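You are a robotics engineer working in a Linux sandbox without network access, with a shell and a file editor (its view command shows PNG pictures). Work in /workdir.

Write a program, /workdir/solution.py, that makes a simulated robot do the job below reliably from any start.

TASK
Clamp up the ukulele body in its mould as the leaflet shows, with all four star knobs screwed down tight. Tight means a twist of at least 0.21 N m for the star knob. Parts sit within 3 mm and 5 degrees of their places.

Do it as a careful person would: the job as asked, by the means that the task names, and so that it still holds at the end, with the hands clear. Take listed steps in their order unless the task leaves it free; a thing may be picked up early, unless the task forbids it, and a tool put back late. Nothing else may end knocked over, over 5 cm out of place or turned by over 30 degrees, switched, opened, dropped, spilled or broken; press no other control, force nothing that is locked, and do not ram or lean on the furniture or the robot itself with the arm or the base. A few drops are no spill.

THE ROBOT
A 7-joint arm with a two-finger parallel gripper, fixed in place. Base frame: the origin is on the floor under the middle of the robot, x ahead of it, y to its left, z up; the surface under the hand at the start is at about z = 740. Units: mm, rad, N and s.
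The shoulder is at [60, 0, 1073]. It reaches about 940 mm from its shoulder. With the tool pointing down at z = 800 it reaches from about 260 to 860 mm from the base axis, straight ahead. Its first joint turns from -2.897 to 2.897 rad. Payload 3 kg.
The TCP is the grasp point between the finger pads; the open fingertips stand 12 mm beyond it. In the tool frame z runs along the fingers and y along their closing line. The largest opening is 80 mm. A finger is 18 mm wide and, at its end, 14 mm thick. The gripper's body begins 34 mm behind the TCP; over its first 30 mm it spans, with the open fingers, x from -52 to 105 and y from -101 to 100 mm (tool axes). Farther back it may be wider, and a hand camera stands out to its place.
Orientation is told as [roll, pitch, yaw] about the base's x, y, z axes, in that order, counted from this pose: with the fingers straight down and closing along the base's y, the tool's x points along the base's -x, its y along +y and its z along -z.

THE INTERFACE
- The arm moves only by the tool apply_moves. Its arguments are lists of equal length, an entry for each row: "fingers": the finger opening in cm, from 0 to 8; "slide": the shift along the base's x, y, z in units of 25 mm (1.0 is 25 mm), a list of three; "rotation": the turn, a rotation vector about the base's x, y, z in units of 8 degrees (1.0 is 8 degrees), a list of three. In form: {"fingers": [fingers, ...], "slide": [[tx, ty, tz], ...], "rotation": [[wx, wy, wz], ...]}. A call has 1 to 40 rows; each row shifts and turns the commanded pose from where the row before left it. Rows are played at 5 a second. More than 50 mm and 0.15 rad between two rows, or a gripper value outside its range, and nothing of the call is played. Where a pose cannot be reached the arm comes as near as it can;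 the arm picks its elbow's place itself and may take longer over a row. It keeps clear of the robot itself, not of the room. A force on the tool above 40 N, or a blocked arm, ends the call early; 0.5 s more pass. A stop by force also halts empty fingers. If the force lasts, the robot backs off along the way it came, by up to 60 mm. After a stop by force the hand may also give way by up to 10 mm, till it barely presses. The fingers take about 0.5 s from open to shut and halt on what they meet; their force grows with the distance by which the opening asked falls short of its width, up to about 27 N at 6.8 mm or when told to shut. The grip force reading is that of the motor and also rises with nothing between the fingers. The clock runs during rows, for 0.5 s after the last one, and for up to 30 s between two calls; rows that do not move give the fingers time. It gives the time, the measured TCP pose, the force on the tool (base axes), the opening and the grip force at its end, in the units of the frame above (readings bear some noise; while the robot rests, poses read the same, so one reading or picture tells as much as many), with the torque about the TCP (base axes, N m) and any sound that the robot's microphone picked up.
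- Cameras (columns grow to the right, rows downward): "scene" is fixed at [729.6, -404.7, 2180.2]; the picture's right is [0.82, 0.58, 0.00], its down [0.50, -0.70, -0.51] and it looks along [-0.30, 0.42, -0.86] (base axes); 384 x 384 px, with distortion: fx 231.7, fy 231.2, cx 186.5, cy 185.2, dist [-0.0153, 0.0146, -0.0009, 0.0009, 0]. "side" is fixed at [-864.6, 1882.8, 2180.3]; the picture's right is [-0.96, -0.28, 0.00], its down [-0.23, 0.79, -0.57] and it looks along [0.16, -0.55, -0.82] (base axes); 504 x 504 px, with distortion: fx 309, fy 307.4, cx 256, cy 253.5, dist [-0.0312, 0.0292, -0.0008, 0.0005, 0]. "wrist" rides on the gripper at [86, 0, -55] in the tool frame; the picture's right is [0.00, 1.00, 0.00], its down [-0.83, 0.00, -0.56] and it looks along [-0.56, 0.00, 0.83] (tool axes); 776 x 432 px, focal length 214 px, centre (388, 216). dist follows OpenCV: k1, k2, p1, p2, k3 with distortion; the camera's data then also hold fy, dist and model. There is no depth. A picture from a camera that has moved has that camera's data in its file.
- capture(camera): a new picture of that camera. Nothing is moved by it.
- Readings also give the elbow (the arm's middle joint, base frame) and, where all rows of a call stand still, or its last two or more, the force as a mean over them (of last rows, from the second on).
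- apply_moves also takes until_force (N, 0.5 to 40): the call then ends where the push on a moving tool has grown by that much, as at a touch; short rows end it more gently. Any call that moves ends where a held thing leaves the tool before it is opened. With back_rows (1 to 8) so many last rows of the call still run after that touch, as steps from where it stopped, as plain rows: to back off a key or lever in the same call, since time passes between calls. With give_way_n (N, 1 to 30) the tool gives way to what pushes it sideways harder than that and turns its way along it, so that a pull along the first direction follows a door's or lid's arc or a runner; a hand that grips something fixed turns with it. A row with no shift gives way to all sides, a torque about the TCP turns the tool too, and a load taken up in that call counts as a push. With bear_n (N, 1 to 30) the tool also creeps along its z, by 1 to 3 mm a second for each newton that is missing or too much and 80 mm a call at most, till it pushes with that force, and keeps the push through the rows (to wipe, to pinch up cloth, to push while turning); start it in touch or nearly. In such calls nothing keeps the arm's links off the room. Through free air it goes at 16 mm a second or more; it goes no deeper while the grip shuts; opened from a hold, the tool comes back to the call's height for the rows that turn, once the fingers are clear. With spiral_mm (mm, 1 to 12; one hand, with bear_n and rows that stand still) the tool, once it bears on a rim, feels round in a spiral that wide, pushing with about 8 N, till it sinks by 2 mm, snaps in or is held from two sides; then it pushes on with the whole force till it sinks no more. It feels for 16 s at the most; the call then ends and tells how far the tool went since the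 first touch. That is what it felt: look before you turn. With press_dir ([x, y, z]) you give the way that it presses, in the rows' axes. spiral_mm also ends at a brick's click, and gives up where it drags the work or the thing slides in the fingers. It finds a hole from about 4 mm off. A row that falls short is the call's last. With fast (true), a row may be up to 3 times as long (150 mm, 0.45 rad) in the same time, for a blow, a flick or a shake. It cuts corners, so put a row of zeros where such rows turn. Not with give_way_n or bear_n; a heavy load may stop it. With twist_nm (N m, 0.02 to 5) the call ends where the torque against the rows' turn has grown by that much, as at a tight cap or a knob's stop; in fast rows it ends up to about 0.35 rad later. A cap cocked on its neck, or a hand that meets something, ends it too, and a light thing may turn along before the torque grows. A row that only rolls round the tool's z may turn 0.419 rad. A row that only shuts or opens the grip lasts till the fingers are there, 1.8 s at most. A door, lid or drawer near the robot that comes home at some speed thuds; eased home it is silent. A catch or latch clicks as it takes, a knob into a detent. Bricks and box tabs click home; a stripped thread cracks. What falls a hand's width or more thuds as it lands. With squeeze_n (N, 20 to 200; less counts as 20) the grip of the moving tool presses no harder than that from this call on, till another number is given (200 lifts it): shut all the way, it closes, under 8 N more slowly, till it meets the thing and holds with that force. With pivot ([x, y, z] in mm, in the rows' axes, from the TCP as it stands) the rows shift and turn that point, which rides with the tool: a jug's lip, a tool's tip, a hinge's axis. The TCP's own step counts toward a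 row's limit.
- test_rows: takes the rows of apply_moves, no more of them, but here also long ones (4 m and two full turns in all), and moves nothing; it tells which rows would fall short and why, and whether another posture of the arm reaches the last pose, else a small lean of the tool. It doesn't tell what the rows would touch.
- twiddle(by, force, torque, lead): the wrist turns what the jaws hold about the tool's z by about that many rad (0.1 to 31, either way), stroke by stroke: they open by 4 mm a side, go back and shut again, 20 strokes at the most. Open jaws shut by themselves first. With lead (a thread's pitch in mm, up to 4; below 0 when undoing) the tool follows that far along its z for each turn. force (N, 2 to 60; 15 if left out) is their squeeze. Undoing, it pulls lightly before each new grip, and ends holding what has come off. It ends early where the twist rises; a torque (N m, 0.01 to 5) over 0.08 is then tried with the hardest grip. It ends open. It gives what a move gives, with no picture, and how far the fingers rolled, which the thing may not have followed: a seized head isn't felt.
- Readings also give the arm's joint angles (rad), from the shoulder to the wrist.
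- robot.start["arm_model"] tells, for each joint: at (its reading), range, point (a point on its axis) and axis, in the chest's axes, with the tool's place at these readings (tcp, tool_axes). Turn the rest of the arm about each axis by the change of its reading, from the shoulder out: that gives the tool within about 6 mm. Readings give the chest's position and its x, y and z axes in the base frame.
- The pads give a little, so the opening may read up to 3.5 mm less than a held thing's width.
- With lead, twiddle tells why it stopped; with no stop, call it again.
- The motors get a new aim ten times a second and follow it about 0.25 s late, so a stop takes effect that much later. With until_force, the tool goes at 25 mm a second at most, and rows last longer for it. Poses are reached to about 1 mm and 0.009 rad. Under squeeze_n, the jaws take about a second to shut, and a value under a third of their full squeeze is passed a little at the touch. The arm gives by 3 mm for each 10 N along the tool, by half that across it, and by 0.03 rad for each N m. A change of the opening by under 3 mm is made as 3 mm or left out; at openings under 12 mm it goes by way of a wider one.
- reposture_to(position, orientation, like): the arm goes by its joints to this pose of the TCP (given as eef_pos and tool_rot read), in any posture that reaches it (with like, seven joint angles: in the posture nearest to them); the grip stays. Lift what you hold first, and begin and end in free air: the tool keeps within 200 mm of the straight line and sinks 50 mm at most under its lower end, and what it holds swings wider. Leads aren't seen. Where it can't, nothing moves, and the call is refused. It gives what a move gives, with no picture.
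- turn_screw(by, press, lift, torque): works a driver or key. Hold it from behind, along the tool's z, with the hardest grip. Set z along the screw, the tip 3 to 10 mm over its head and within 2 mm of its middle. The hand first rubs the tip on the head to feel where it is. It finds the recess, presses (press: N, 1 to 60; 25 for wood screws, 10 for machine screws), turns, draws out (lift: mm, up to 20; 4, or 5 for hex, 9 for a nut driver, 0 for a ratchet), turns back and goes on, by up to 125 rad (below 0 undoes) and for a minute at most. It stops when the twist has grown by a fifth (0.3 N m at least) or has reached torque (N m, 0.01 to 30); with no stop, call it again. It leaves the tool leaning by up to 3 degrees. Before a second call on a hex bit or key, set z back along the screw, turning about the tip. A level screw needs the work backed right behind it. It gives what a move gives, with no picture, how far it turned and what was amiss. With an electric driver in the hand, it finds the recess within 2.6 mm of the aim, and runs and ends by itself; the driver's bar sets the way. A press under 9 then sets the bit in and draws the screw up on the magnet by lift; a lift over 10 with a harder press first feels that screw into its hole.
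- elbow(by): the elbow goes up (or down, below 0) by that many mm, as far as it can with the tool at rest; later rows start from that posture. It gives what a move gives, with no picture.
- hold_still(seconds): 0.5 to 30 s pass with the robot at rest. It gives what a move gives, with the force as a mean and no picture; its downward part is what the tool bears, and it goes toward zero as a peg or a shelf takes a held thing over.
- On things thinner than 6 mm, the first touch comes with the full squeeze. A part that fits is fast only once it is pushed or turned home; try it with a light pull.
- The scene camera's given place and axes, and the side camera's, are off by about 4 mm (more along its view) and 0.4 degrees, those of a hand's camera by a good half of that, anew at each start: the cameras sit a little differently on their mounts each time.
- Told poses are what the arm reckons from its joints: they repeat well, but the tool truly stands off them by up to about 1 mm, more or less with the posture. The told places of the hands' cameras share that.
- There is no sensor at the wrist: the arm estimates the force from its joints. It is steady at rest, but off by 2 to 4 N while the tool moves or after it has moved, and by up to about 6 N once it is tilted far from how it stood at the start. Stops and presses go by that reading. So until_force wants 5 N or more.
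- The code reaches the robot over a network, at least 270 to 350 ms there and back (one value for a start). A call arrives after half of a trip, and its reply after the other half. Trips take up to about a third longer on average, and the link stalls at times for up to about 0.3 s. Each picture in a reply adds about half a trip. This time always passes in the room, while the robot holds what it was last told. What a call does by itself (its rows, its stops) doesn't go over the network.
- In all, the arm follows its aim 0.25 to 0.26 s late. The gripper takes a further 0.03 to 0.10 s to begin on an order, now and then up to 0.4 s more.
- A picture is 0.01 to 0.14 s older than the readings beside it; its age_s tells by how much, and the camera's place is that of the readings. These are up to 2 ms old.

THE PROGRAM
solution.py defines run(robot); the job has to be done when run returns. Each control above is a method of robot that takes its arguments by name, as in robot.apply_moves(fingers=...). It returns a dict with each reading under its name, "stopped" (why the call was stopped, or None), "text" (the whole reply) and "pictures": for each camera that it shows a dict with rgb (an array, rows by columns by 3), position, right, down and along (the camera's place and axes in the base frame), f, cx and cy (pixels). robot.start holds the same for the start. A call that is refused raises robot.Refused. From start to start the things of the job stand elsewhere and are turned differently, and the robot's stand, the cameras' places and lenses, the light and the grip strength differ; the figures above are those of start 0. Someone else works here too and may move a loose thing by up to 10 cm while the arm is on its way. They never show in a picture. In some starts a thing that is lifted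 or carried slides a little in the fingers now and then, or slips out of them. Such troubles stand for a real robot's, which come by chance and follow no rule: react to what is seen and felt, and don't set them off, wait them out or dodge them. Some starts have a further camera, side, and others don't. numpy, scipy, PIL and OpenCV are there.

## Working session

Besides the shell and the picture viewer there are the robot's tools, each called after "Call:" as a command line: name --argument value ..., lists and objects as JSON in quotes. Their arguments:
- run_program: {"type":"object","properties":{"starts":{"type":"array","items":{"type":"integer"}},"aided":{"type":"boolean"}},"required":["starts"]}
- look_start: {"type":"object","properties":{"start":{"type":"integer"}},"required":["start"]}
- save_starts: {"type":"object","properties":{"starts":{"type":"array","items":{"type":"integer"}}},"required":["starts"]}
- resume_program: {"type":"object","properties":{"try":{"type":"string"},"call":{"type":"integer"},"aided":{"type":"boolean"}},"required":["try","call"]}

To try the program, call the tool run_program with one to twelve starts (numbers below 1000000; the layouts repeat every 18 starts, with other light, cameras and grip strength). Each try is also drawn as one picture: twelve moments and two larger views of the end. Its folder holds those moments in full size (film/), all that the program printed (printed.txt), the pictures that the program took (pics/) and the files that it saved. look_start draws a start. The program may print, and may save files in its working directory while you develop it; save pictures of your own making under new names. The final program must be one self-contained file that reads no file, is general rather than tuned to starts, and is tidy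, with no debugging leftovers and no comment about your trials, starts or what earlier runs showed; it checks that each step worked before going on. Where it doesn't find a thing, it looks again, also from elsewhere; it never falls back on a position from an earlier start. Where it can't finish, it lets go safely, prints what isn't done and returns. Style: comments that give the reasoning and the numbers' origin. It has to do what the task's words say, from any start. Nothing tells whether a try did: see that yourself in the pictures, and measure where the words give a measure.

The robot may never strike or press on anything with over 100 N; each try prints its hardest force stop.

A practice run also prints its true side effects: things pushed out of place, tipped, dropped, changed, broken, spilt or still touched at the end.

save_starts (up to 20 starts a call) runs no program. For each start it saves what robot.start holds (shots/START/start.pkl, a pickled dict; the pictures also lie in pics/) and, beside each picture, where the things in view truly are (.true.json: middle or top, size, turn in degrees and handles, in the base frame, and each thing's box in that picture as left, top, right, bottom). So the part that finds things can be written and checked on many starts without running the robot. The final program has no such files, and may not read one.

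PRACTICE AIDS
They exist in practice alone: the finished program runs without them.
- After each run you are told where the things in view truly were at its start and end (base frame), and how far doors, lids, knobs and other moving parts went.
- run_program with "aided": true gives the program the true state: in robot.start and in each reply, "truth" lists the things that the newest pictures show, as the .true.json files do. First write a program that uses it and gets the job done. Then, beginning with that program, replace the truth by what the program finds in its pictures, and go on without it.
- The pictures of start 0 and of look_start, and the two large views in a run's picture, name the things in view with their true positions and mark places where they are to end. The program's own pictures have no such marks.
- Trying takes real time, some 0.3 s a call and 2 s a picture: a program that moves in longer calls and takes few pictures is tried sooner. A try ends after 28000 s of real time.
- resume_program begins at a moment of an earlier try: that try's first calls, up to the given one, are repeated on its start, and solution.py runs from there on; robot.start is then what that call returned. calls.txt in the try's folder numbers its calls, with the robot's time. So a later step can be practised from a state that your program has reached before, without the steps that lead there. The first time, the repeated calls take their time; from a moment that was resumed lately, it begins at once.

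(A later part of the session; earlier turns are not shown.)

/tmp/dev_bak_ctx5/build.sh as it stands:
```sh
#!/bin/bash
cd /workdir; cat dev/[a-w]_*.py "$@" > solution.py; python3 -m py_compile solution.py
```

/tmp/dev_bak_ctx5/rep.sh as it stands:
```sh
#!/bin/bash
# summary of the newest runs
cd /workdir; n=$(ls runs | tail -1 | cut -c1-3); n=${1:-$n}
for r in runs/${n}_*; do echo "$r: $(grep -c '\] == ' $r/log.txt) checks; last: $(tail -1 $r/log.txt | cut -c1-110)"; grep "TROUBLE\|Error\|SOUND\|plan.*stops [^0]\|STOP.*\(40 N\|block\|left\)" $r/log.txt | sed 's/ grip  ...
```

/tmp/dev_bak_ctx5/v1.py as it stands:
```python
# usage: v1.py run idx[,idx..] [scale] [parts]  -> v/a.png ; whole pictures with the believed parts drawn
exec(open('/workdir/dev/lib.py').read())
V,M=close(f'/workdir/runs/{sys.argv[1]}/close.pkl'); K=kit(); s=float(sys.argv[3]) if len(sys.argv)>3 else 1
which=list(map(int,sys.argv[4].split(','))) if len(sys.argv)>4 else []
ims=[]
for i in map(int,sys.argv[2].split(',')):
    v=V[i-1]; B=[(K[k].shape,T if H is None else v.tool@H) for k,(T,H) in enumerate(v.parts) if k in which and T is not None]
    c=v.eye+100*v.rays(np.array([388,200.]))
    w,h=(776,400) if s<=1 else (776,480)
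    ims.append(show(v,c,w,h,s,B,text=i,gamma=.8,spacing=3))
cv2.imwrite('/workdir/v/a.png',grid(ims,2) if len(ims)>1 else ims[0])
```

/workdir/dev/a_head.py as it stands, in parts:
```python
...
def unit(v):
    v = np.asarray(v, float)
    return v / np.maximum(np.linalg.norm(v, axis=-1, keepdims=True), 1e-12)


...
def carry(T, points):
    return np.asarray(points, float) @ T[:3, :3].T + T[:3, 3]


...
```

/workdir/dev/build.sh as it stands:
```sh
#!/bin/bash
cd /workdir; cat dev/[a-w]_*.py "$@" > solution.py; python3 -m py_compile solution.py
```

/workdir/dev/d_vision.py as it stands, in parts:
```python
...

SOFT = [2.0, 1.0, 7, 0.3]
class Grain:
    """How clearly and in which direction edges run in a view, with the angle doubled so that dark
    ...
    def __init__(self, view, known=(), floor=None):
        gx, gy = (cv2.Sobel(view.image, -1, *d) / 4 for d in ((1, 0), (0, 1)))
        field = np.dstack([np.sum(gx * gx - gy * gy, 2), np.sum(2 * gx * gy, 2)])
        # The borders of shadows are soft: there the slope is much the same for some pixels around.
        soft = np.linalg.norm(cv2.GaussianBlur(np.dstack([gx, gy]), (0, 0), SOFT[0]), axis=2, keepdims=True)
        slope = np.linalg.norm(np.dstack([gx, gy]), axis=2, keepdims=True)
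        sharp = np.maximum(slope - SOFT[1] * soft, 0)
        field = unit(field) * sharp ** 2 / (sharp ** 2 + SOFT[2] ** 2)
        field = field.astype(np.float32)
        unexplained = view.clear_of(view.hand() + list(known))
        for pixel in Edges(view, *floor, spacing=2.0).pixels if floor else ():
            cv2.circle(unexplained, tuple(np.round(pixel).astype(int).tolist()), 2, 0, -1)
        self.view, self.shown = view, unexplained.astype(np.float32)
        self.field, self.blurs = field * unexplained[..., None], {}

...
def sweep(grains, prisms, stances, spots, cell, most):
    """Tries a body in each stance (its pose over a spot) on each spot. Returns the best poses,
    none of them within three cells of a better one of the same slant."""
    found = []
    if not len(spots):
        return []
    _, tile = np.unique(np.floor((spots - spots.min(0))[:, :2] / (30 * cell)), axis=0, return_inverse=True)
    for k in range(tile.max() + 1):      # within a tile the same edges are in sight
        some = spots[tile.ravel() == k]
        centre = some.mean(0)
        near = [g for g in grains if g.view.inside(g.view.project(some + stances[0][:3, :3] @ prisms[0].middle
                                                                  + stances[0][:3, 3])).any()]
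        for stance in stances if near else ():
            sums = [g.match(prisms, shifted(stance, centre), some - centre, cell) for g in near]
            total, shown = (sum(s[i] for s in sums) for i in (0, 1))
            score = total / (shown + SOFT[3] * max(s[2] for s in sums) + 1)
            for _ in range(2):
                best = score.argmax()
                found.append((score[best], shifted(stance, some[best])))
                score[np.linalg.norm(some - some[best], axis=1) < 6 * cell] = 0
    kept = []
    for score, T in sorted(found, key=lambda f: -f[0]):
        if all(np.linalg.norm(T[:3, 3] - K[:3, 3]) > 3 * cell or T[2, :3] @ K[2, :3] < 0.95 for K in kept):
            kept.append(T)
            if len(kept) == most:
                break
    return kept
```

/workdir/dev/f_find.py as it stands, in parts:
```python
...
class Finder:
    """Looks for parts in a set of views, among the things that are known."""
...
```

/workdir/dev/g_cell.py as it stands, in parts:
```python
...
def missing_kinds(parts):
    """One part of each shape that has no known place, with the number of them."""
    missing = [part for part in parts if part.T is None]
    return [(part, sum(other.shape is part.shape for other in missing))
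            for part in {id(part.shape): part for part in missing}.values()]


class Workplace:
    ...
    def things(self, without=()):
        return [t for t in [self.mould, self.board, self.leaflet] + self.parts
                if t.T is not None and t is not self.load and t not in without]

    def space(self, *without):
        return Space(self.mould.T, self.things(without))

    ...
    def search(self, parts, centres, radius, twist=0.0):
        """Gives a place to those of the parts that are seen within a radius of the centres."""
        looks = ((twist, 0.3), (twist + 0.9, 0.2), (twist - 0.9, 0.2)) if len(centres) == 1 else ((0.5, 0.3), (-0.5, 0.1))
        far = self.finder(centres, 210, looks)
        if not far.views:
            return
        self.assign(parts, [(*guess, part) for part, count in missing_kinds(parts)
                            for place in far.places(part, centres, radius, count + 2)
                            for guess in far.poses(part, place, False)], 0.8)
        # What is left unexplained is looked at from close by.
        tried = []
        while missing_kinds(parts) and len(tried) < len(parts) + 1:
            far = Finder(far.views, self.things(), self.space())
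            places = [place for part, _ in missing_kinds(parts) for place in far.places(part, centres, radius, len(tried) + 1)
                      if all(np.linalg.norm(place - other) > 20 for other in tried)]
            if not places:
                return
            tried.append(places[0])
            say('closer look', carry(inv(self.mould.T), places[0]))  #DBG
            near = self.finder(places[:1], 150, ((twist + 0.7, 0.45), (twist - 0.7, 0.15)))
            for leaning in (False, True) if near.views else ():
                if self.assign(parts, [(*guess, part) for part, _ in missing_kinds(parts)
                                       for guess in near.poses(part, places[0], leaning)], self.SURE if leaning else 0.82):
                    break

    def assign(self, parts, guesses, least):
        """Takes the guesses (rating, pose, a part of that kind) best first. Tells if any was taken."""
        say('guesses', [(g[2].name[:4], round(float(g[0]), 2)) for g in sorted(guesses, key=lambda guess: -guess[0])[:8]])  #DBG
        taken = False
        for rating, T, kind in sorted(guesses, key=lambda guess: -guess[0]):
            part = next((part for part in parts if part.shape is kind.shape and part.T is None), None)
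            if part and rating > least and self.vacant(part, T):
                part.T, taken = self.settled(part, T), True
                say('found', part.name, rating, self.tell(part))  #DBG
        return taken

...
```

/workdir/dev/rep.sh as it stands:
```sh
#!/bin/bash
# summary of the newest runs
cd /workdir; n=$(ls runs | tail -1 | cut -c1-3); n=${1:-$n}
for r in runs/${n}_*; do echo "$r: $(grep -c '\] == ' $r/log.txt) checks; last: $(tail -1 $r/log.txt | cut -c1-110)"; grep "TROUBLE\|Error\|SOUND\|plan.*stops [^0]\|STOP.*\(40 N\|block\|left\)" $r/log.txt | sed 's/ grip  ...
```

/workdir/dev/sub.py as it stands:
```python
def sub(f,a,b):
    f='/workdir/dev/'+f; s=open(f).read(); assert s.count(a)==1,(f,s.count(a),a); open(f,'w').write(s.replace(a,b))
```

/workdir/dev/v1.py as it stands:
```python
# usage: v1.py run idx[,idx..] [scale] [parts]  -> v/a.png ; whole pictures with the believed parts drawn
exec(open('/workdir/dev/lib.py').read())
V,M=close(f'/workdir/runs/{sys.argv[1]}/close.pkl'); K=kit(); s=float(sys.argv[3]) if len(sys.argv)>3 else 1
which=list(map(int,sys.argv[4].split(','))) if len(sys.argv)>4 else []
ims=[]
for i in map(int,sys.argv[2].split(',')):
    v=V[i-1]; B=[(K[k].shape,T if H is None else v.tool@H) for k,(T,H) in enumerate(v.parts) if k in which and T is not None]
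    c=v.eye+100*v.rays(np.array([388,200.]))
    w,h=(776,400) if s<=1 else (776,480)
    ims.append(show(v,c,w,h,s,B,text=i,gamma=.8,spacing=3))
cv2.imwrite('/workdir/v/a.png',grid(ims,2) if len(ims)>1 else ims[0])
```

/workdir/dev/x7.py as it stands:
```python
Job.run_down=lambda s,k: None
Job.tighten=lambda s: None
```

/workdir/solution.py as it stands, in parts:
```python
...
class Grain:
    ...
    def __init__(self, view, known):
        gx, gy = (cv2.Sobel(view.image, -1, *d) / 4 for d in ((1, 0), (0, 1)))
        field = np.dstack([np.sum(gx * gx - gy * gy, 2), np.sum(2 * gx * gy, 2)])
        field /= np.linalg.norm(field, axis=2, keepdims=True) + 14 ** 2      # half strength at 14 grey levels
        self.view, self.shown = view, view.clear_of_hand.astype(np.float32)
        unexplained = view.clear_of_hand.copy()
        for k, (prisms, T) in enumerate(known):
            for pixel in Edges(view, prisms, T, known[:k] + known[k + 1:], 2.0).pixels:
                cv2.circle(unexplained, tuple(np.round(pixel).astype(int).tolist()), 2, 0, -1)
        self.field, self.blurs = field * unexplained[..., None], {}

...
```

View /workdir/v/a.png

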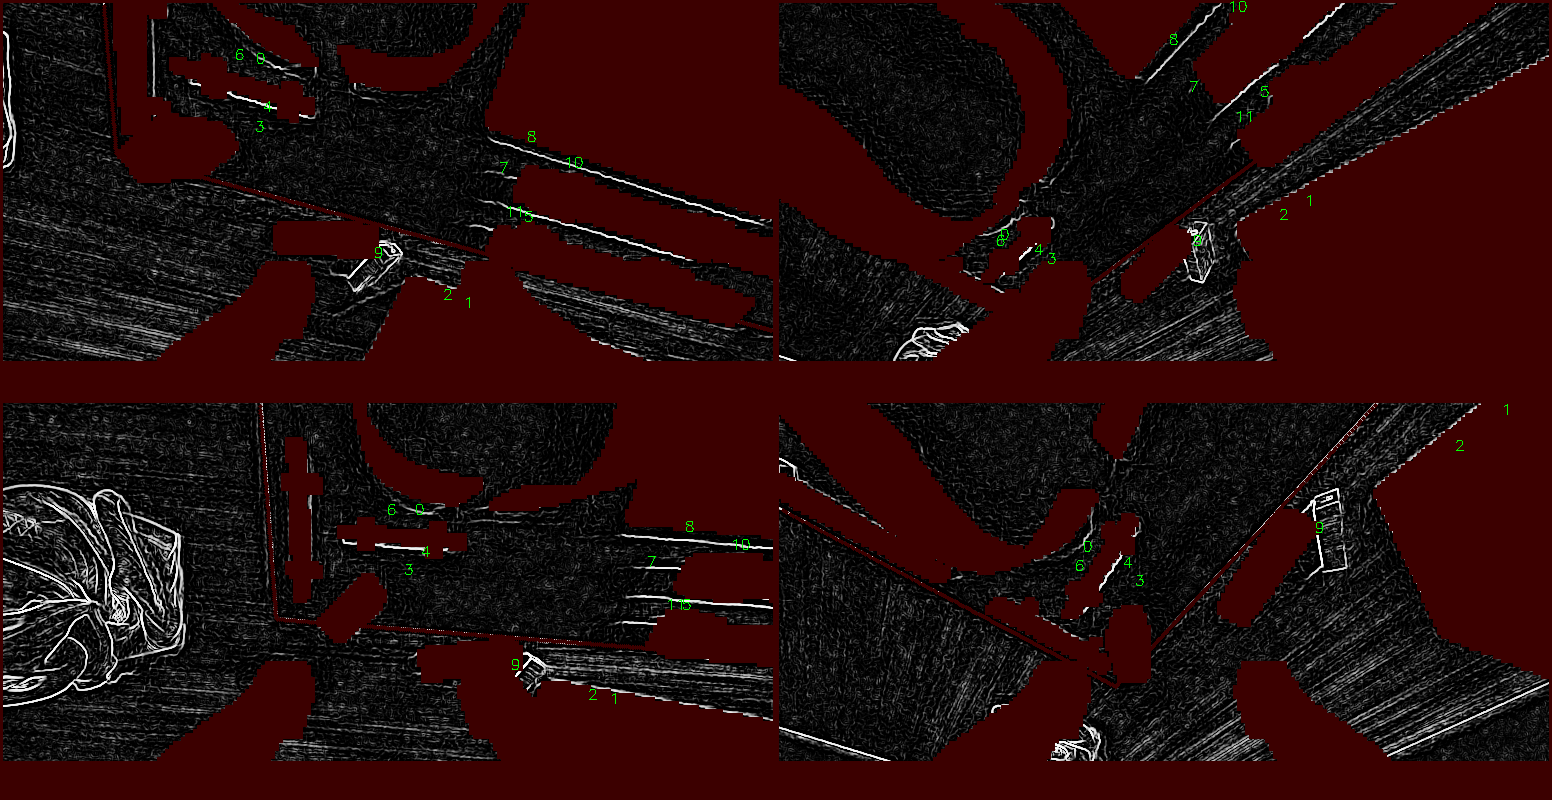

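```bash
cd /workdir; cat > /tmp/e5.py <<'E'
exec(open('/workdir/dev/sub.py').read())
sub('d_vision.py','''        # The borders of shadows are soft: there the slope is much the same for some pixels around.
        soft = np.linalg.norm(cv2.GaussianBlur(np.dstack([gx, gy]), (0, 0), SOFT[0]), axis=2, keepdims=True)
        slope = np.linalg.norm(np.dstack([gx, gy]), axis=2, keepdims=True)
        sharp = np.maximum(slope - SOFT[1] * soft, 0)
        field = unit(field) * sharp ** 2 / (sharp ** 2 + SOFT[2] ** 2)
        field = field.astype(np.float32)
''','''        field /= np.linalg.norm(field, axis=2, keepdims=True) + 14 ** 2      # half strength at 14 grey levels
''')
sub('d_vision.py','SOFT[3] *','0.8 *')
sub('d_vision.py','SOFT = [2.0, 1.0, 7, 0.3]\n','')
sub('g_cell.py','''        # What is left unexplained is looked at from close by.
        tried = []
        while missing_kinds(parts) and len(tried) < len(parts) + 1:
            far = Finder(far.views, self.things(), self.space())
            places = [place for part, _ in missing_kinds(parts) for place in far.places(part, centres, radius, len(tried) + 1)
                      if all(np.linalg.norm(place - other) > 20 for other in tried)]
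            if not places:
                return
            tried.append(places[0])
''','''        # What is left unexplained is looked at from close by. A part that isn't lying flat
        # leans on something, so places beside the other loose parts come first.
        tried = []
        while missing_kinds(parts) and len(tried) < len(parts) + 1:
            far = Finder(far.views, self.things(), self.space())
            ranked = [(rank + 4 * (not self.beside_loose(place, part.radius)), place) for part, _ in missing_kinds(parts)
                      for rank, place in enumerate(far.places(part, centres, radius, 6))
                      if all(np.linalg.norm(place - other) > 20 for other in tried)]
            places = [place for _, place in sorted(ranked, key=lambda entry: entry[0])]
            if not places:
                return
            tried.append(places[0])
''')
sub('g_cell.py','''    def assign(self, parts''','''    def beside_loose(self, place, within):
        return any(cdist([place], carry(part.T, part.skin)).min() < within
                   for part in self.parts if part.home is None and part.T is not None and not part.done)

    def assign(self, parts''')
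E
python3 /tmp/e5.py; dev/build.sh dev/x4.py dev/x7.py
```

```text
(no output)
```

```bash
cd /workdir; dev/build.sh dev/x4.py
```

```text
(no output)
```

Call:
run_program --starts '[18,28]'

```text
start 18: the program ran to its end; ended at 2486 s after 663 calls; force stops 0; side effects: none; picture: runs/026_start18/film.png
truly, at the start (base frame, mm): bent side middle [427.0, -322.0, 778.0], turned -180.0 degrees; bent side middle [427.0, -207.0, 778.0], turned -180.0 degrees; neck block middle [712.0, -249.0, 751.0], turned -167.0 degrees; tail block middle [705.0, -140.0, 747.0], turned -85.0 degrees; waist spreader middle [692.0, -382.0, 749.0], turned -101.0 degrees; medium brace middle [575.0, -408.0, 766.0], turned -90.0 degrees; short brace middle [575.0, -325.0, 766.0], turned 0.0 degrees; soundboard middle [460.0, 288.0, 768.0], turned 0.0 degrees; clamp bar middle [585.0, 20.0, 787.0], turned 0.0 degrees; clamp bar middle [637.0, 20.0, 787.0], turned 0.0 degrees; thick washer middle [370.0, 402.0, 764.0], turned -90.0 degrees; thick washer middle [440.0, 402.0, 764.0], turned -90.0 degrees; thick washer middle [510.0, 402.0, 764.0], turned -90.0 degrees; thick washer middle [580.0, 402.0, 764.0], turned -90.0 degrees; star knob middle [357.0, 494.0, 752.0], turned -86.0 degrees; star knob middle [459.0, 501.0, 753.0], turned 167.0 degrees
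truly, at the end (base frame, mm): bent side middle [470.0, 20.0, 787.0], turned -90.0 degrees; bent side middle [354.0, -88.0, 822.0], turned -37.0 degrees; neck block middle [712.0, -249.0, 751.0], turned -167.0 degrees; waist spreader middle [692.0, -382.0, 749.0], turned -101.0 degrees; medium brace middle [575.0, -408.0, 766.0], turned -90.0 degrees; short brace middle [575.0, -325.0, 766.0], turned 0.0 degrees; long brace middle [395.0, -408.0, 766.0], turned -90.0 degrees; soundboard middle [460.0, 288.0, 768.0], turned 0.0 degrees; clamp bar middle [585.0, 20.0, 787.0], turned 0.0 degrees; clamp bar middle [637.0, 20.0, 787.0], turned 0.0 degrees; teal t-shirt middle [658.0, -630.0, 772.0], its own corners (two of the hem, then the upper outer ends) [[579.0, -635.0, 741.0], [651.0, -626.0, 741.0], [708.0, -729.0, 741.0], [603.0, -554.0, 741.0]], the middle of its top edge [742.0, -653.0, 745.0], 20% lying open; glue bottle middle [1025.0, -640.0, 827.0], turned -100.0 degrees
lution.py", line 1869, in work
    self.assemble()
    ~~~~~~~~~~~~~^^
  File "solution.py", line 1874, in assemble
    self.install(part)
    ~~~~~~~~~~~~^^^^^^
  File "solution.py", line 1736, in install
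    raise Missing(f"can't find the {part.name}")
<run_path>.Missing: can't find the bent side

start 28: the program ran to its end; ended at 3052 s after 1044 calls; force stops 0; side effects: none; picture: runs/026_start28/film.png
truly, at the start (base frame, mm): bent side middle [565.0, 109.0, 778.0], turned -135.0 degrees; bent side middle [484.0, 190.0, 778.0], turned -135.0 degrees; neck block middle [737.0, 229.0, 778.0], turned 94.0 degrees; tail block middle [664.0, 398.0, 759.0], turned 110.0 degrees; waist spreader middle [694.0, 352.0, 749.0], turned -173.0 degrees; medium brace middle [730.0, 153.0, 766.0], turned -45.0 degrees; short brace middle [672.0, 212.0, 766.0], turned 45.0 degrees; long brace middle [603.0, 26.0, 766.0], turned -45.0 degrees; soundboard middle [157.0, 564.0, 768.0], turned 45.0 degrees; clamp bar middle [435.0, 463.0, 787.0], turned 45.0 degrees; clamp bar middle [472.0, 500.0, 787.0], turned 45.0 degrees; thick washer middle [13.0, 581.0, 764.0], turned -45.0 degrees; thick washer middle [62.0, 631.0, 764.0], turned -45.0 degrees; thick washer middle [112.0, 680.0, 764.0], turned -45.0 degrees; thick washer middle [161.0, 730.0, 764.0], turned -45.0 degrees; star knob middle [-30.0, 567.0, 762.0], turned 145.0 degrees
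truly, at the end (base frame, mm): bent side middle [354.0, 382.0, 787.0], turned -45.0 degrees; bent side middle [294.0, 322.0, 787.0], turned -45.0 degrees; neck block middle [395.0, 281.0, 787.0], turned 135.0 degrees; tail block middle [664.0, 398.0, 759.0], turned 110.0 degrees; waist spreader middle [694.0, 352.0, 749.0], turned -173.0 degrees; medium brace middle [730.0, 153.0, 766.0], turned -45.0 degrees; short brace middle [672.0, 212.0, 766.0], turned 45.0 degrees; long brace middle [603.0, 26.0, 766.0], turned -45.0 degrees; soundboard middle [157.0, 564.0, 768.0], turned 45.0 degrees; clamp bar middle [435.0, 463.0, 787.0], turned 45.0 degrees; clamp bar middle [472.0, 500.0, 787.0], turned 45.0 degrees; star knob middle [-30.0, 567.0, 762.0], turned 145.0 degrees; star knob middle [18.0, 652.0, 762.0], turned -151.0 degrees; star knob middle [30.0, 726.0, 752.0], turned 43.0 degrees; star knob middle [106.0, 772.0, 762.0], turned -151.0 degrees; white plug middle [-11.0, 938.0, 745.0], turned 166.0 degrees
ution.py", line 1869, in work
    self.assemble()
    ~~~~~~~~~~~~~^^
  File "solution.py", line 1874, in assemble
    self.install(part)
    ~~~~~~~~~~~~^^^^^^
  File "solution.py", line 1736, in install
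    raise Missing(f"can't find the {part.name}")
<run_path>.Missing: can't find the tail block
```

```bash
cd /workdir; dev/rep.sh
```

```text
runs/026_start18: 2 checks; last: 
[21 c77 147s] TROUBLE the bent side isn't where it was 13.0 [ -48.6  -216.24  853.8 ] 9, 2.808, 0.021, 0.363, -0.236] | elbow: [122.9, -37.9
[33 c139 307s] TROUBLE the bent side doesn't go in 2.0 [-51.48 -44.85 851.8 ] 1]
[40 c176 358s] TROUBLE the bent side isn't in its seat 13.2 [-53.79 -42.56 882.7 ] 222, 3.002, 0.021, 0.428, -1.314] | elbow: [45.0, 22.1, 1
runs/026_start28: 3 checks; last: 
```

```bash
cd /workdir; grep -v "guesses\|closer" runs/026_start18/log.txt | cut -c1-210 | head -90
```

```text
[3 c9 12s]   hop [ 0.45 -0.31 -0.44  2.79 -0.21  0.64 -1.38] [-0.11 -0.29  0.17  2.8   0.08  0.63 -2.82] 4.84
[3 c11 13s]   hopped [-0.01 -0.    0.02  0.    0.01 -0.   -0.01] [-0.13  0.22  0.1   0.18 -0.18  0.01]
[4 c14 14s]   hop [-0.13 -0.29  0.19  2.8   0.09  0.63 -2.82] [-0.12 -0.29  0.17  2.8   0.08  0.63  1.38] 0.12
[4 c16 16s]   hopped [-0.   -0.    0.01  0.    0.    0.    0.  ] [-0.23  0.02 -0.11 -0.05 -0.07 -0.1 ]
[6 c22 19s] mould [428.05  20.05   0.  ] -0.23 0.87
[10 c34 60s] found waist spreader 0.92 at [ 265.9 -402.4  749.3] up [-0.  1.  0.] x [ 0.23  0.97 -0.  ]
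[10 c34 60s] found neck block 0.88 at [ 285.1 -268.   750.9] up [-0.  1.  0.] x [-0.12  0.99 -0.  ]
[10 c34 60s] found tail block 0.86 at [ 277.8 -159.1  747. ] up [-0.  1.  0.] x [-0.09  1.   -0.  ]
[14 c46 94s] found star knob 0.94 at [-137.9  420.1  762.2] up [ 0. -0.  1.] x [0.98 0.17 0.  ]
[14 c46 94s] found star knob 0.93 at [ 75.2 488.2 749.5] up [-0. -0.  1.] x [ 0.72  0.69 -0.  ]
[14 c46 94s] found star knob 0.87 at [ 29.5 480.9 753.4] up [-0.  1. -0.] x [-0.98  0.22 -0.  ]
[16 c52 120s] found star knob 0.87 at [-73.6 473.5 753.3] up [-0.31  0.6   0.74] x [-0.09  0.95 -0.31]
[16 c52 120s] plan bent side stops 0 cost 1.91 grip [70.81 20.5  26.5 ] [-0.86  0.51 -0.  ] tilt [0. 0.]
[17 c55 125s]   refit bent side [ 1.81 -0.3   0.44  0.06  0.02  0.04] 0.91
[17 c58 126s]   gripped 2.0 [-0.7 -1.9  0.7] [-0.35  0.55  0.14 -0.04  0.23 -0.06]
[18 c62 133s]   held [-0.62 -0.43 -0.11] [-0.   -0.12  0.59] 0.9 2.0
[18 c62 133s]   mould [0.29 0.29 0.36] [ 0.06  0.16 -0.08] 0.92
[19 c66 137s]   held [-0.01 -0.    0.03] [-0.05  0.04  0.1 ] 0.92 2.0
[19 c66 137s]   enter 0 None [-1.6  1.5  1.5] heights -4.06 -3.21 [ 0.82  0.22 32.23  0.18  0.09 -0.05]
[19 c68 141s]   down None [-3.5  1.3  1.2] [1.69 0.27 0.84 0.13 0.25 0.06]
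[20 c72 143s]   refit bent side [-0.22  0.34 -0.47 -0.1  -0.02  0.11] 0.88
[20 c72 143s]   refit bent side [-0.4   0.1  -1.38 -0.29 -0.3   0.03] 0.89
[20 c72 143s] == bent side 0.88 0.89 [-0.22  0.34 -0.47 -0.1  -0.02  0.11] [-0.2   0.37 -0.54 -0.15 -0.06  0.09]
[20 c72 143s] plan bent side stops 0 cost 6.45 grip [-53.61 -47.22  26.5 ] [-0.95  0.32  0.  ] tilt [0. 0.]
[20 c72 143s]   hop [ 0.36  0.11 -0.26  2.59  0.07  0.45 -1.  ] [-0.7  -0.05  0.16  2.81  0.02  0.38 -0.23] 22.24
[20 c74 145s]   hopped [ 0.07 -0.   -0.08  0.   -0.01 -0.01  0.01] [-0.28  0.05  0.2  -0.2  -0.23 -0.02]
[21 c77 147s]   refit bent side [ 0.37 -0.64 -0.1   0.31 -0.37 -1.06] 0.16
[21 c77 147s] TROUBLE the bent side isn't where it was 13.0 [ -48.6  -216.24  853.8 ] 9, 2.808, 0.021, 0.363, -0.236] | elbow: [122.9, -37.9, 1391.1] | chest position: [0.2, 0.1, 1073.0] | chest axes: [[1.0, 0.
[24 c86 161s] found bent side 0.9 at [  15.5 -311.5  777.7] up [0. 0. 1.] x [-0.11 -0.99  0.  ]
[24 c86 161s] plan bent side stops 0 cost 6.29 grip [-53.61 -47.22  26.5 ] [-0.95  0.32  0.  ] tilt [0. 0.]
[25 c89 164s]   refit bent side [ 0.31 -0.35  0.31 -0.09  0.07  0.08] 0.95
[25 c92 165s]   gripped 2.0 [-1.8  0.2  1.5] [ 0.72 -0.26  0.13 -0.01 -0.02 -0.36]
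[26 c96 175s]   held [ 3.45 -0.3  -1.57] [ 0.12 -2.36  0.91] 0.5 2.0
[26 c96 175s]   mould [ 0.27  0.42 -0.51] [-0.03  0.01  0.02] 0.95
[27 c102 184s]   held [ 1.1   0.49 -0.2 ] [ 1.    0.96 -0.39] 0.61 2.2
[27 c102 184s]   enter 0 None [-2.1 -5.   5.3] heights -6.51 0.1 [-0.17 -1.02 33.23 -1.31 -0.86  0.3 ]
[28 c108 200s]   held [ 0.33  0.41 -2.48] [-0.67  0.61  0.14] 0.62 2.2
[28 c108 200s]   enter 1.0 None [-2.2 -8.9  5. ] heights -1.06 1.65 [-0.27 -0.79 35.55 -0.4   0.74 -0.28]
[29 c114 219s]   held [-1.88  0.78  2.93] [-0.11  5.86  0.61] 0.55 2.2
[29 c114 219s]   enter 1.5 None [-0.6 -3.6  5.6] heights -20.63 3.81 [-0.21 -0.72 26.27 -5.4   1.54 -0.56]
[30 c120 239s]   held [ 0.4  -0.09 -2.63] [ 1.72  2.01 -0.29] 0.58 2.2
[30 c120 239s]   enter 1.0 None [-1.5  0.7  4.5] heights -6.66 4.35 [ 1.21 -1.2  35.48 -2.29 -1.13  0.27]
[31 c126 263s]   held [-0.59 -0.8   3.98] [ 0.64  6.19 -0.48] 0.59 2.2
[31 c126 263s]   enter 2.0 None [ 0.1 -3.8 10.2] heights -24.35 3.49 [ 0.76 -0.63 24.43 -6.32  1.24  0.56]
[32 c132 283s]   held [-0.49  0.03 -0.53] [-0.72  0.63  0.2 ] 0.57 2.4
[32 c132 283s]   enter 1.5 None [-1.9 -1.1  7.1] heights -4.65 -0.47 [ 0.09  0.44 32.71 -0.77  0.72 -0.12]
[33 c138 304s]   held [-0.1  -0.41 -0.27] [-0.07  1.1   0.27] 0.63 2.2
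[33 c138 304s]   enter 2.5 None [-0.4  1.7  5.2] heights -4.58 0.38 [ 1.53 -0.41 33.55 -1.14  0.21 -0.1 ]
[33 c139 307s] TROUBLE the bent side doesn't go in 2.0 [-51.48 -44.85 851.8 ] 1] | joints allow a turn about the tool's z of: [4.014, -1.745] | chest position: [0.2, 0.1, 1073.0] | chest axes: [[1.0, 0.0, 0.0],
[34 c143 314s]   held [-1.76 -0.69  2.44] [-1.15  2.04  2.24] 0.87 2.0
[34 c145 316s]   set down None [0.8 0.2 0.8] [ 0.57 -0.27  0.56  0.14  0.25 -0.14]
[35 c149 319s]   refit bent side [ 0.1  -0.85  0.65 -0.07  0.05 -0.06] 0.91
[35 c149 319s] plan bent side stops 0 cost 6.45 grip [-53.61 -47.22  26.5 ] [-0.95  0.32  0.  ] tilt [0. 0.]
[36 c152 321s]   refit bent side [ 0.13 -0.13  0.69 -0.12  0.03  0.03] 0.94
[36 c155 323s]   gripped 2.0 [-1.5 -1.7  2.9] [-0.35 -0.05  0.3   0.18  0.13 -0.1 ]
[37 c159 329s]   held [-0.29 -0.36 -0.29] [ 0.21 -0.11  2.21] 0.87 2.0
[37 c159 329s]   mould [ 0.69  1.5  -0.44] [-0.04  0.01 -0.05] 0.95
[37 c161 332s]    STOP apply_moves stopped in row 2: the force on the tool changed by as much as was asked; the commanded pose now lies on the row's line, as far along as the tool got [373.1, -26.2, 854.7] [0.3
[38 c165 338s]   held [ 0.38 -0.05  1.06] [-1.01 -3.14 -0.11] 0.72 2.0
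[38 c165 338s]   enter 0 None [ 0.1 -0.9  1.6] heights -9.47 3.01 [-0.22  1.41 32.4   2.97  0.24  0.34]
[39 c171 353s]   held [-1.72 -0.5   2.54] [-1.58  1.7  -0.14] 0.79 2.2
[39 c171 353s]   enter 1.0 None [-1.3  4.9  2.3] heights -11.74 -3.68 [ 0.43  0.81 26.79 -1.35  1.75  0.41]
[39 c172 355s]    STOP apply_moves stopped in row 5: the force on the tool changed by as much as was asked; the commanded pose now lies on the row's line, as far along as the tool got [376.3, -25.8, 838.0] [-1.
[39 c172 355s]   down stopped in row 5:  [-1.8  3.1  0.3] [ 1.74  0.22 19.32 -1.17  0.93  0.1 ]
[40 c176 358s]   refit bent side [-0.64  0.19 -0.13  0.05 -0.01 -0.2 ] 0.46
[40 c176 358s]   refit bent side [-1.07  0.78 -3.01  0.29  1.66  0.43] 0.44
[40 c176 358s] == bent side 0.46 0.44 [-0.64  0.19 -0.13  0.05 -0.01 -0.2 ] [ 1.18  0.99 16.3  -0.88  2.59  0.56]
[40 c176 358s] TROUBLE the bent side isn't in its seat 13.2 [-53.79 -42.56 882.7 ] 222, 3.002, 0.021, 0.428, -1.314] | elbow: [45.0, 22.1, 1398.0] | chest position: [0.2, 0.1, 1073.0] | chest axes: [[1.0, 0.0, 
[68 c260 700s]   hop [-0.18 -0.19  0.72  2.77  0.45  0.69  0.51] [ 0.8  -0.14  0.16  2.76 -0.26  0.93 -0.35] 7.09
[68 c262 705s]   hopped [-0.02  0.    0.02 -0.    0.    0.   -0.  ] [ 0.01  0.12  0.02 -0.11  0.01  0.23]
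[173 c577 1766s]   hop [ 0.85  0.94  0.34  1.18 -0.82  1.15 -1.31] [ 0.89  1.04  0.08  0.9  -0.06  1.36  0.12] 7.98
[173 c579 1767s]   hopped [-0.01 -0.    0.02  0.   -0.01 -0.    0.01] [ 0.13 -0.44 -0.53  0.2   0.05 -0.18]
[178 c594 1810s]   hop [-0.35  0.68 -0.48  1.67  0.17  0.98 -0.98] [-0.96  0.61  0.18  1.7   0.06  0.97  0.83] 21.27
[178 c596 1811s]   hopped [ 0.02 -0.   -0.02 -0.    0.01  0.   -0.01] [-0.18 -0.46  0.14 -0.17  0.02  0.02]
[186 c620 1900s]   hop [ 0.28  0.93  0.59  1.29 -0.6   0.99  0.6 ] [ 0.95  1.12  0.    0.82 -0.49  1.19 -1.5 ] 25.37
[186 c622 1904s]   hopped [-0.01  0.    0.02 -0.01 -0.02  0.01  0.  ] [ 0.2  -0.59  0.02 -0.09  0.05 -0.02]
[187 c625 1905s]   hop [ 0.94  1.13  0.02  0.81 -0.51  1.2  -1.49] [ 0.75  0.81  0.11  1.39 -0.13  0.81  0.17] 5.68
[187 c627 1907s]   hopped [ 0.01  0.   -0.01 -0.    0.01  0.    0.  ] [-0.26  0.25 -0.17 -0.07  0.25 -0.3 ]
[192 c642 1961s]   hop [-0.54  1.19 -0.19  0.66  0.03  1.43 -0.89] [-0.7   1.12  0.08  0.78  0.08  1.37  0.85] 5.08
[192 c644 1962s]   hopped [ 0.02  0.   -0.06 -0.01  0.05  0.01 -0.02] [-0.14 -0.49 -0.5   0.18 -0.11  0.02]
[195 c653 2009s]   hop [-0.58  0.87 -0.12  1.26 -0.02  0.9   0.78] [-0.5   1.14  0.02  0.74 -0.41  1.5  -0.99] 10.31
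[195 c655 2013s]   hopped [-0.01  0.    0.02 -0.   -0.02  0.    0.  ] [ 0.21 -0.24  0.52 -0.09 -0.06  0.11]
[196 c658 2015s]   hop [-0.51  1.14  0.04  0.74 -0.43  1.5  -0.98] [-0.72  0.87  0.13  1.2  -0.    1.19  0.69] 6.49
[196 c660 2016s]   hopped [ 0.01  0.   -0.01 -0.    0.    0.    0.  ] [ 0.33 -0.06 -0.03 -0.17  0.19 -0.02]
[197 c663 2033s] Traceback (most recent call last):
  File "solution.py", line 1918, in run
    try: main(w)
         ~~~~^^^
  File "solution.py", line 1914, in main
    (w.work if STATE is None else w.assemble)(); w.withdraw(100); print('done')
```

```bash
cd /workdir; cut -c1-190 runs/026_start28/log.txt | head -24; grep -c . runs/026_start28/log.txt; grep "closer" runs/026_start28/log.txt | awk '{print $6,$7,$8,$9}' | tr '\n' ';' | cut -c1-1500
```

```text
[6 c18 18s] mould [323.9  352.17   0.  ] 44.95 0.96
[10 c30 59s] guesses [('neck', 0.96), ('wais', 0.88), ('wais', 0.6), ('neck', 0.59), ('wais', 0.58), ('wais', 0.52), ('wais', 0.52), ('wais', 0.5)]
[10 c30 59s] found neck block 0.96 at [ 205.1 -378.7  777.2] up [-0.  0.  1.] x [ 0.75 -0.66 -0.  ]
[10 c30 59s] found waist spreader 0.88 at [ 262.1 -261.2  749.3] up [0. 1. 0.] x [-0.23  0.97  0.  ]
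[10 c30 70s] closer look [ 124.42 -121.74  770.6 ]
[12 c36 81s] guesses [('tail', 0.03), ('tail', 0.0), ('tail', -0.04), ('tail', -0.08)]
[12 c36 86s] guesses [('tail', 0.28), ('tail', 0.12), ('tail', -0.13), ('tail', -0.18), ('tail', -0.19), ('tail', -0.21), ('tail', -0.26), ('tail', -0.34)]
[12 c36 94s] closer look [127.22 -96.28 770.6 ]
[14 c42 102s] guesses [('tail', 0.28), ('tail', 0.11), ('tail', 0.04), ('tail', -0.04)]
[14 c42 107s] guesses [('tail', 0.29), ('tail', -0.05), ('tail', -0.23), ('tail', -0.24), ('tail', -0.25), ('tail', -0.28), ('tail', -0.32), ('tail', -0.42)]
[14 c42 116s] closer look [ 138.73 -333.86  759.7 ]
[15 c45 120s]   hop [ 0.8   0.82 -0.49  1.4   0.08  1.36 -0.69] [0.19 0.52 0.17 1.82 0.02 0.92 0.68] 25.5
[15 c47 122s]   hopped [ 0.01  0.   -0.01 -0.    0.    0.   -0.  ] [ 0.12  0.36  0.07 -0.12  0.17  0.05]
[16 c50 124s] guesses [('tail', 0.33), ('tail', -0.1), ('tail', -0.21), ('tail', -0.29)]
[16 c50 130s] guesses [('tail', 0.36), ('tail', 0.35), ('tail', 0.33), ('tail', 0.3), ('tail', 0.28), ('tail', 0.27), ('tail', -0.29), ('tail', -0.35)]
[16 c50 137s] closer look [ 101.95 -319.75  759.7 ]
[18 c56 146s] guesses [('tail', -0.24), ('tail', -0.24), ('tail', -0.28), ('tail', -0.3)]
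[18 c56 150s] guesses [('tail', -0.13), ('tail', -0.23), ('tail', -0.23), ('tail', -0.24), ('tail', -0.29), ('tail', -0.3), ('tail', -0.31), ('tail', -0.35)]
[22 c68 178s] guesses [('star', 0.93), ('star', 0.92), ('star', 0.86), ('star', 0.84), ('star', 0.59), ('star', 0.55), ('star', 0.5), ('star', 0.5)]
[22 c68 178s] found star knob 0.93 at [142.9 451.1 762.2] up [0. 0. 1.] x [ 0.96 -0.27  0.  ]
[22 c68 178s] found star knob 0.92 at [ -4.4 428.1 762.2] up [-0.  0.  1.] x [ 0.96 -0.27 -0.  ]
[22 c68 178s] found star knob 0.86 at [-98.7 402.1 762.2] up [-0.  0.  1.] x [ 0.94 -0.34 -0.  ]
[22 c68 178s] found star knob 0.84 at [ 56.7 471.8 752.8] up [-0.   0.8  0.6] x [-1.    0.05 -0.  ]
[25 c77 195s] guesses [('tail', 0.26), ('tail', 0.25), ('tail', 0.17), ('tail', 0.16), ('tail', 0.14), ('tail', 0.1), ('tail', 0.06), ('tail', 0.03)]
402
[ 124.42 -121.74 770.6;[127.22 -96.28 770.6 ];[ 138.73 -333.86 759.7;[ 101.95 -319.75 759.7;[ -47.27 -477.16 757.9;[ -75.57 -460.21 757.9;[-146.27 -314.41 757.9 ];[-146.3 -274.81 757.9 ];[-168.92 -126.15 757.9 ];[-149.1 -151.59 757.9 ];[-168.91 16.88 757.9 ];[-180.24 33.84 747. ];[-86.95 253.32 770.6 ];[ 51.68 211. 770.6;[-168.89 314.26 757.9 ];[-84.11 399.18 759.7 ];[-58.68 601.62 764.5 ];[-18.99 477.2 757.9 ];[ 172.2 -570.45 747.;[ 118.37 -460.19 764.5;[ 10.93 -356.84 770.6;[ 138.28 -438.76 759.7;[ 157.95 -123.18 770.6;[ 197.56 -128.81 759.7;[135.43 -87.65 777.2 ];[135.4 -53.71 777.2 ];[ 41.98 210.86 770.6;[ 73.05 258.97 759.7;[ 73.16 277.55 759.7;[ 2.37 382.15 759.7;[ 78.69 601.61 764.5;[109.8 604.46 764.5 ];[ 244.35 -358.39 764.5;[ 176.63 -567.75 747.;[ 244.46 -334.15 757.9;[ 241.52 -201.22 757.9;[176.5 -89.36 770.6 ];[ 227.45 -134.57 770.6;[230.31 -11.34 770.6 ];[230.28 22.6 770.6 ];[230.32 143.01 777.2 ];[216.19 123.2 759.7 ];[337.85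 229.55 757.9 ];[165.28 283.15 770.6 ];[196.27 587.43 757.9 ];[258.49 604.45 757.9 ];[ -47.27 -477.16 757.9;[ -75.57 -460.21 757.9;[-146.27 -314.41 757.9 ];[-146.29 -291.79 757.9 ];[-168.92 -126.15 757.9 ];[-149.09 -162.9 757.9 ];[-168.91 16.88 757.9 ];[-180.24 33.84 747. ];[ 51.68 211. 770.6;[-86.95 253.32 770.6 ];[-168.9 331.23 757.9 ];[-168.93 365.17 757.9 ];[-58.68 601.62 764.5 ];[-18.99 477.2 757.9 ];[ 172.2 -570.45 747.;[ 172.12 -474.29 764.5;[ 138.2 -342.6 770.6];[ 118.48 -435.95 759.7;[ 152.3 -123.19 759.7;[ 197.56 -128.81 759.7;[135
```

```bash
cd /workdir; python3 dev/v1.py 026_start18 26,27,29,37,39,40 1 0,1
```

```text
(no output)
```

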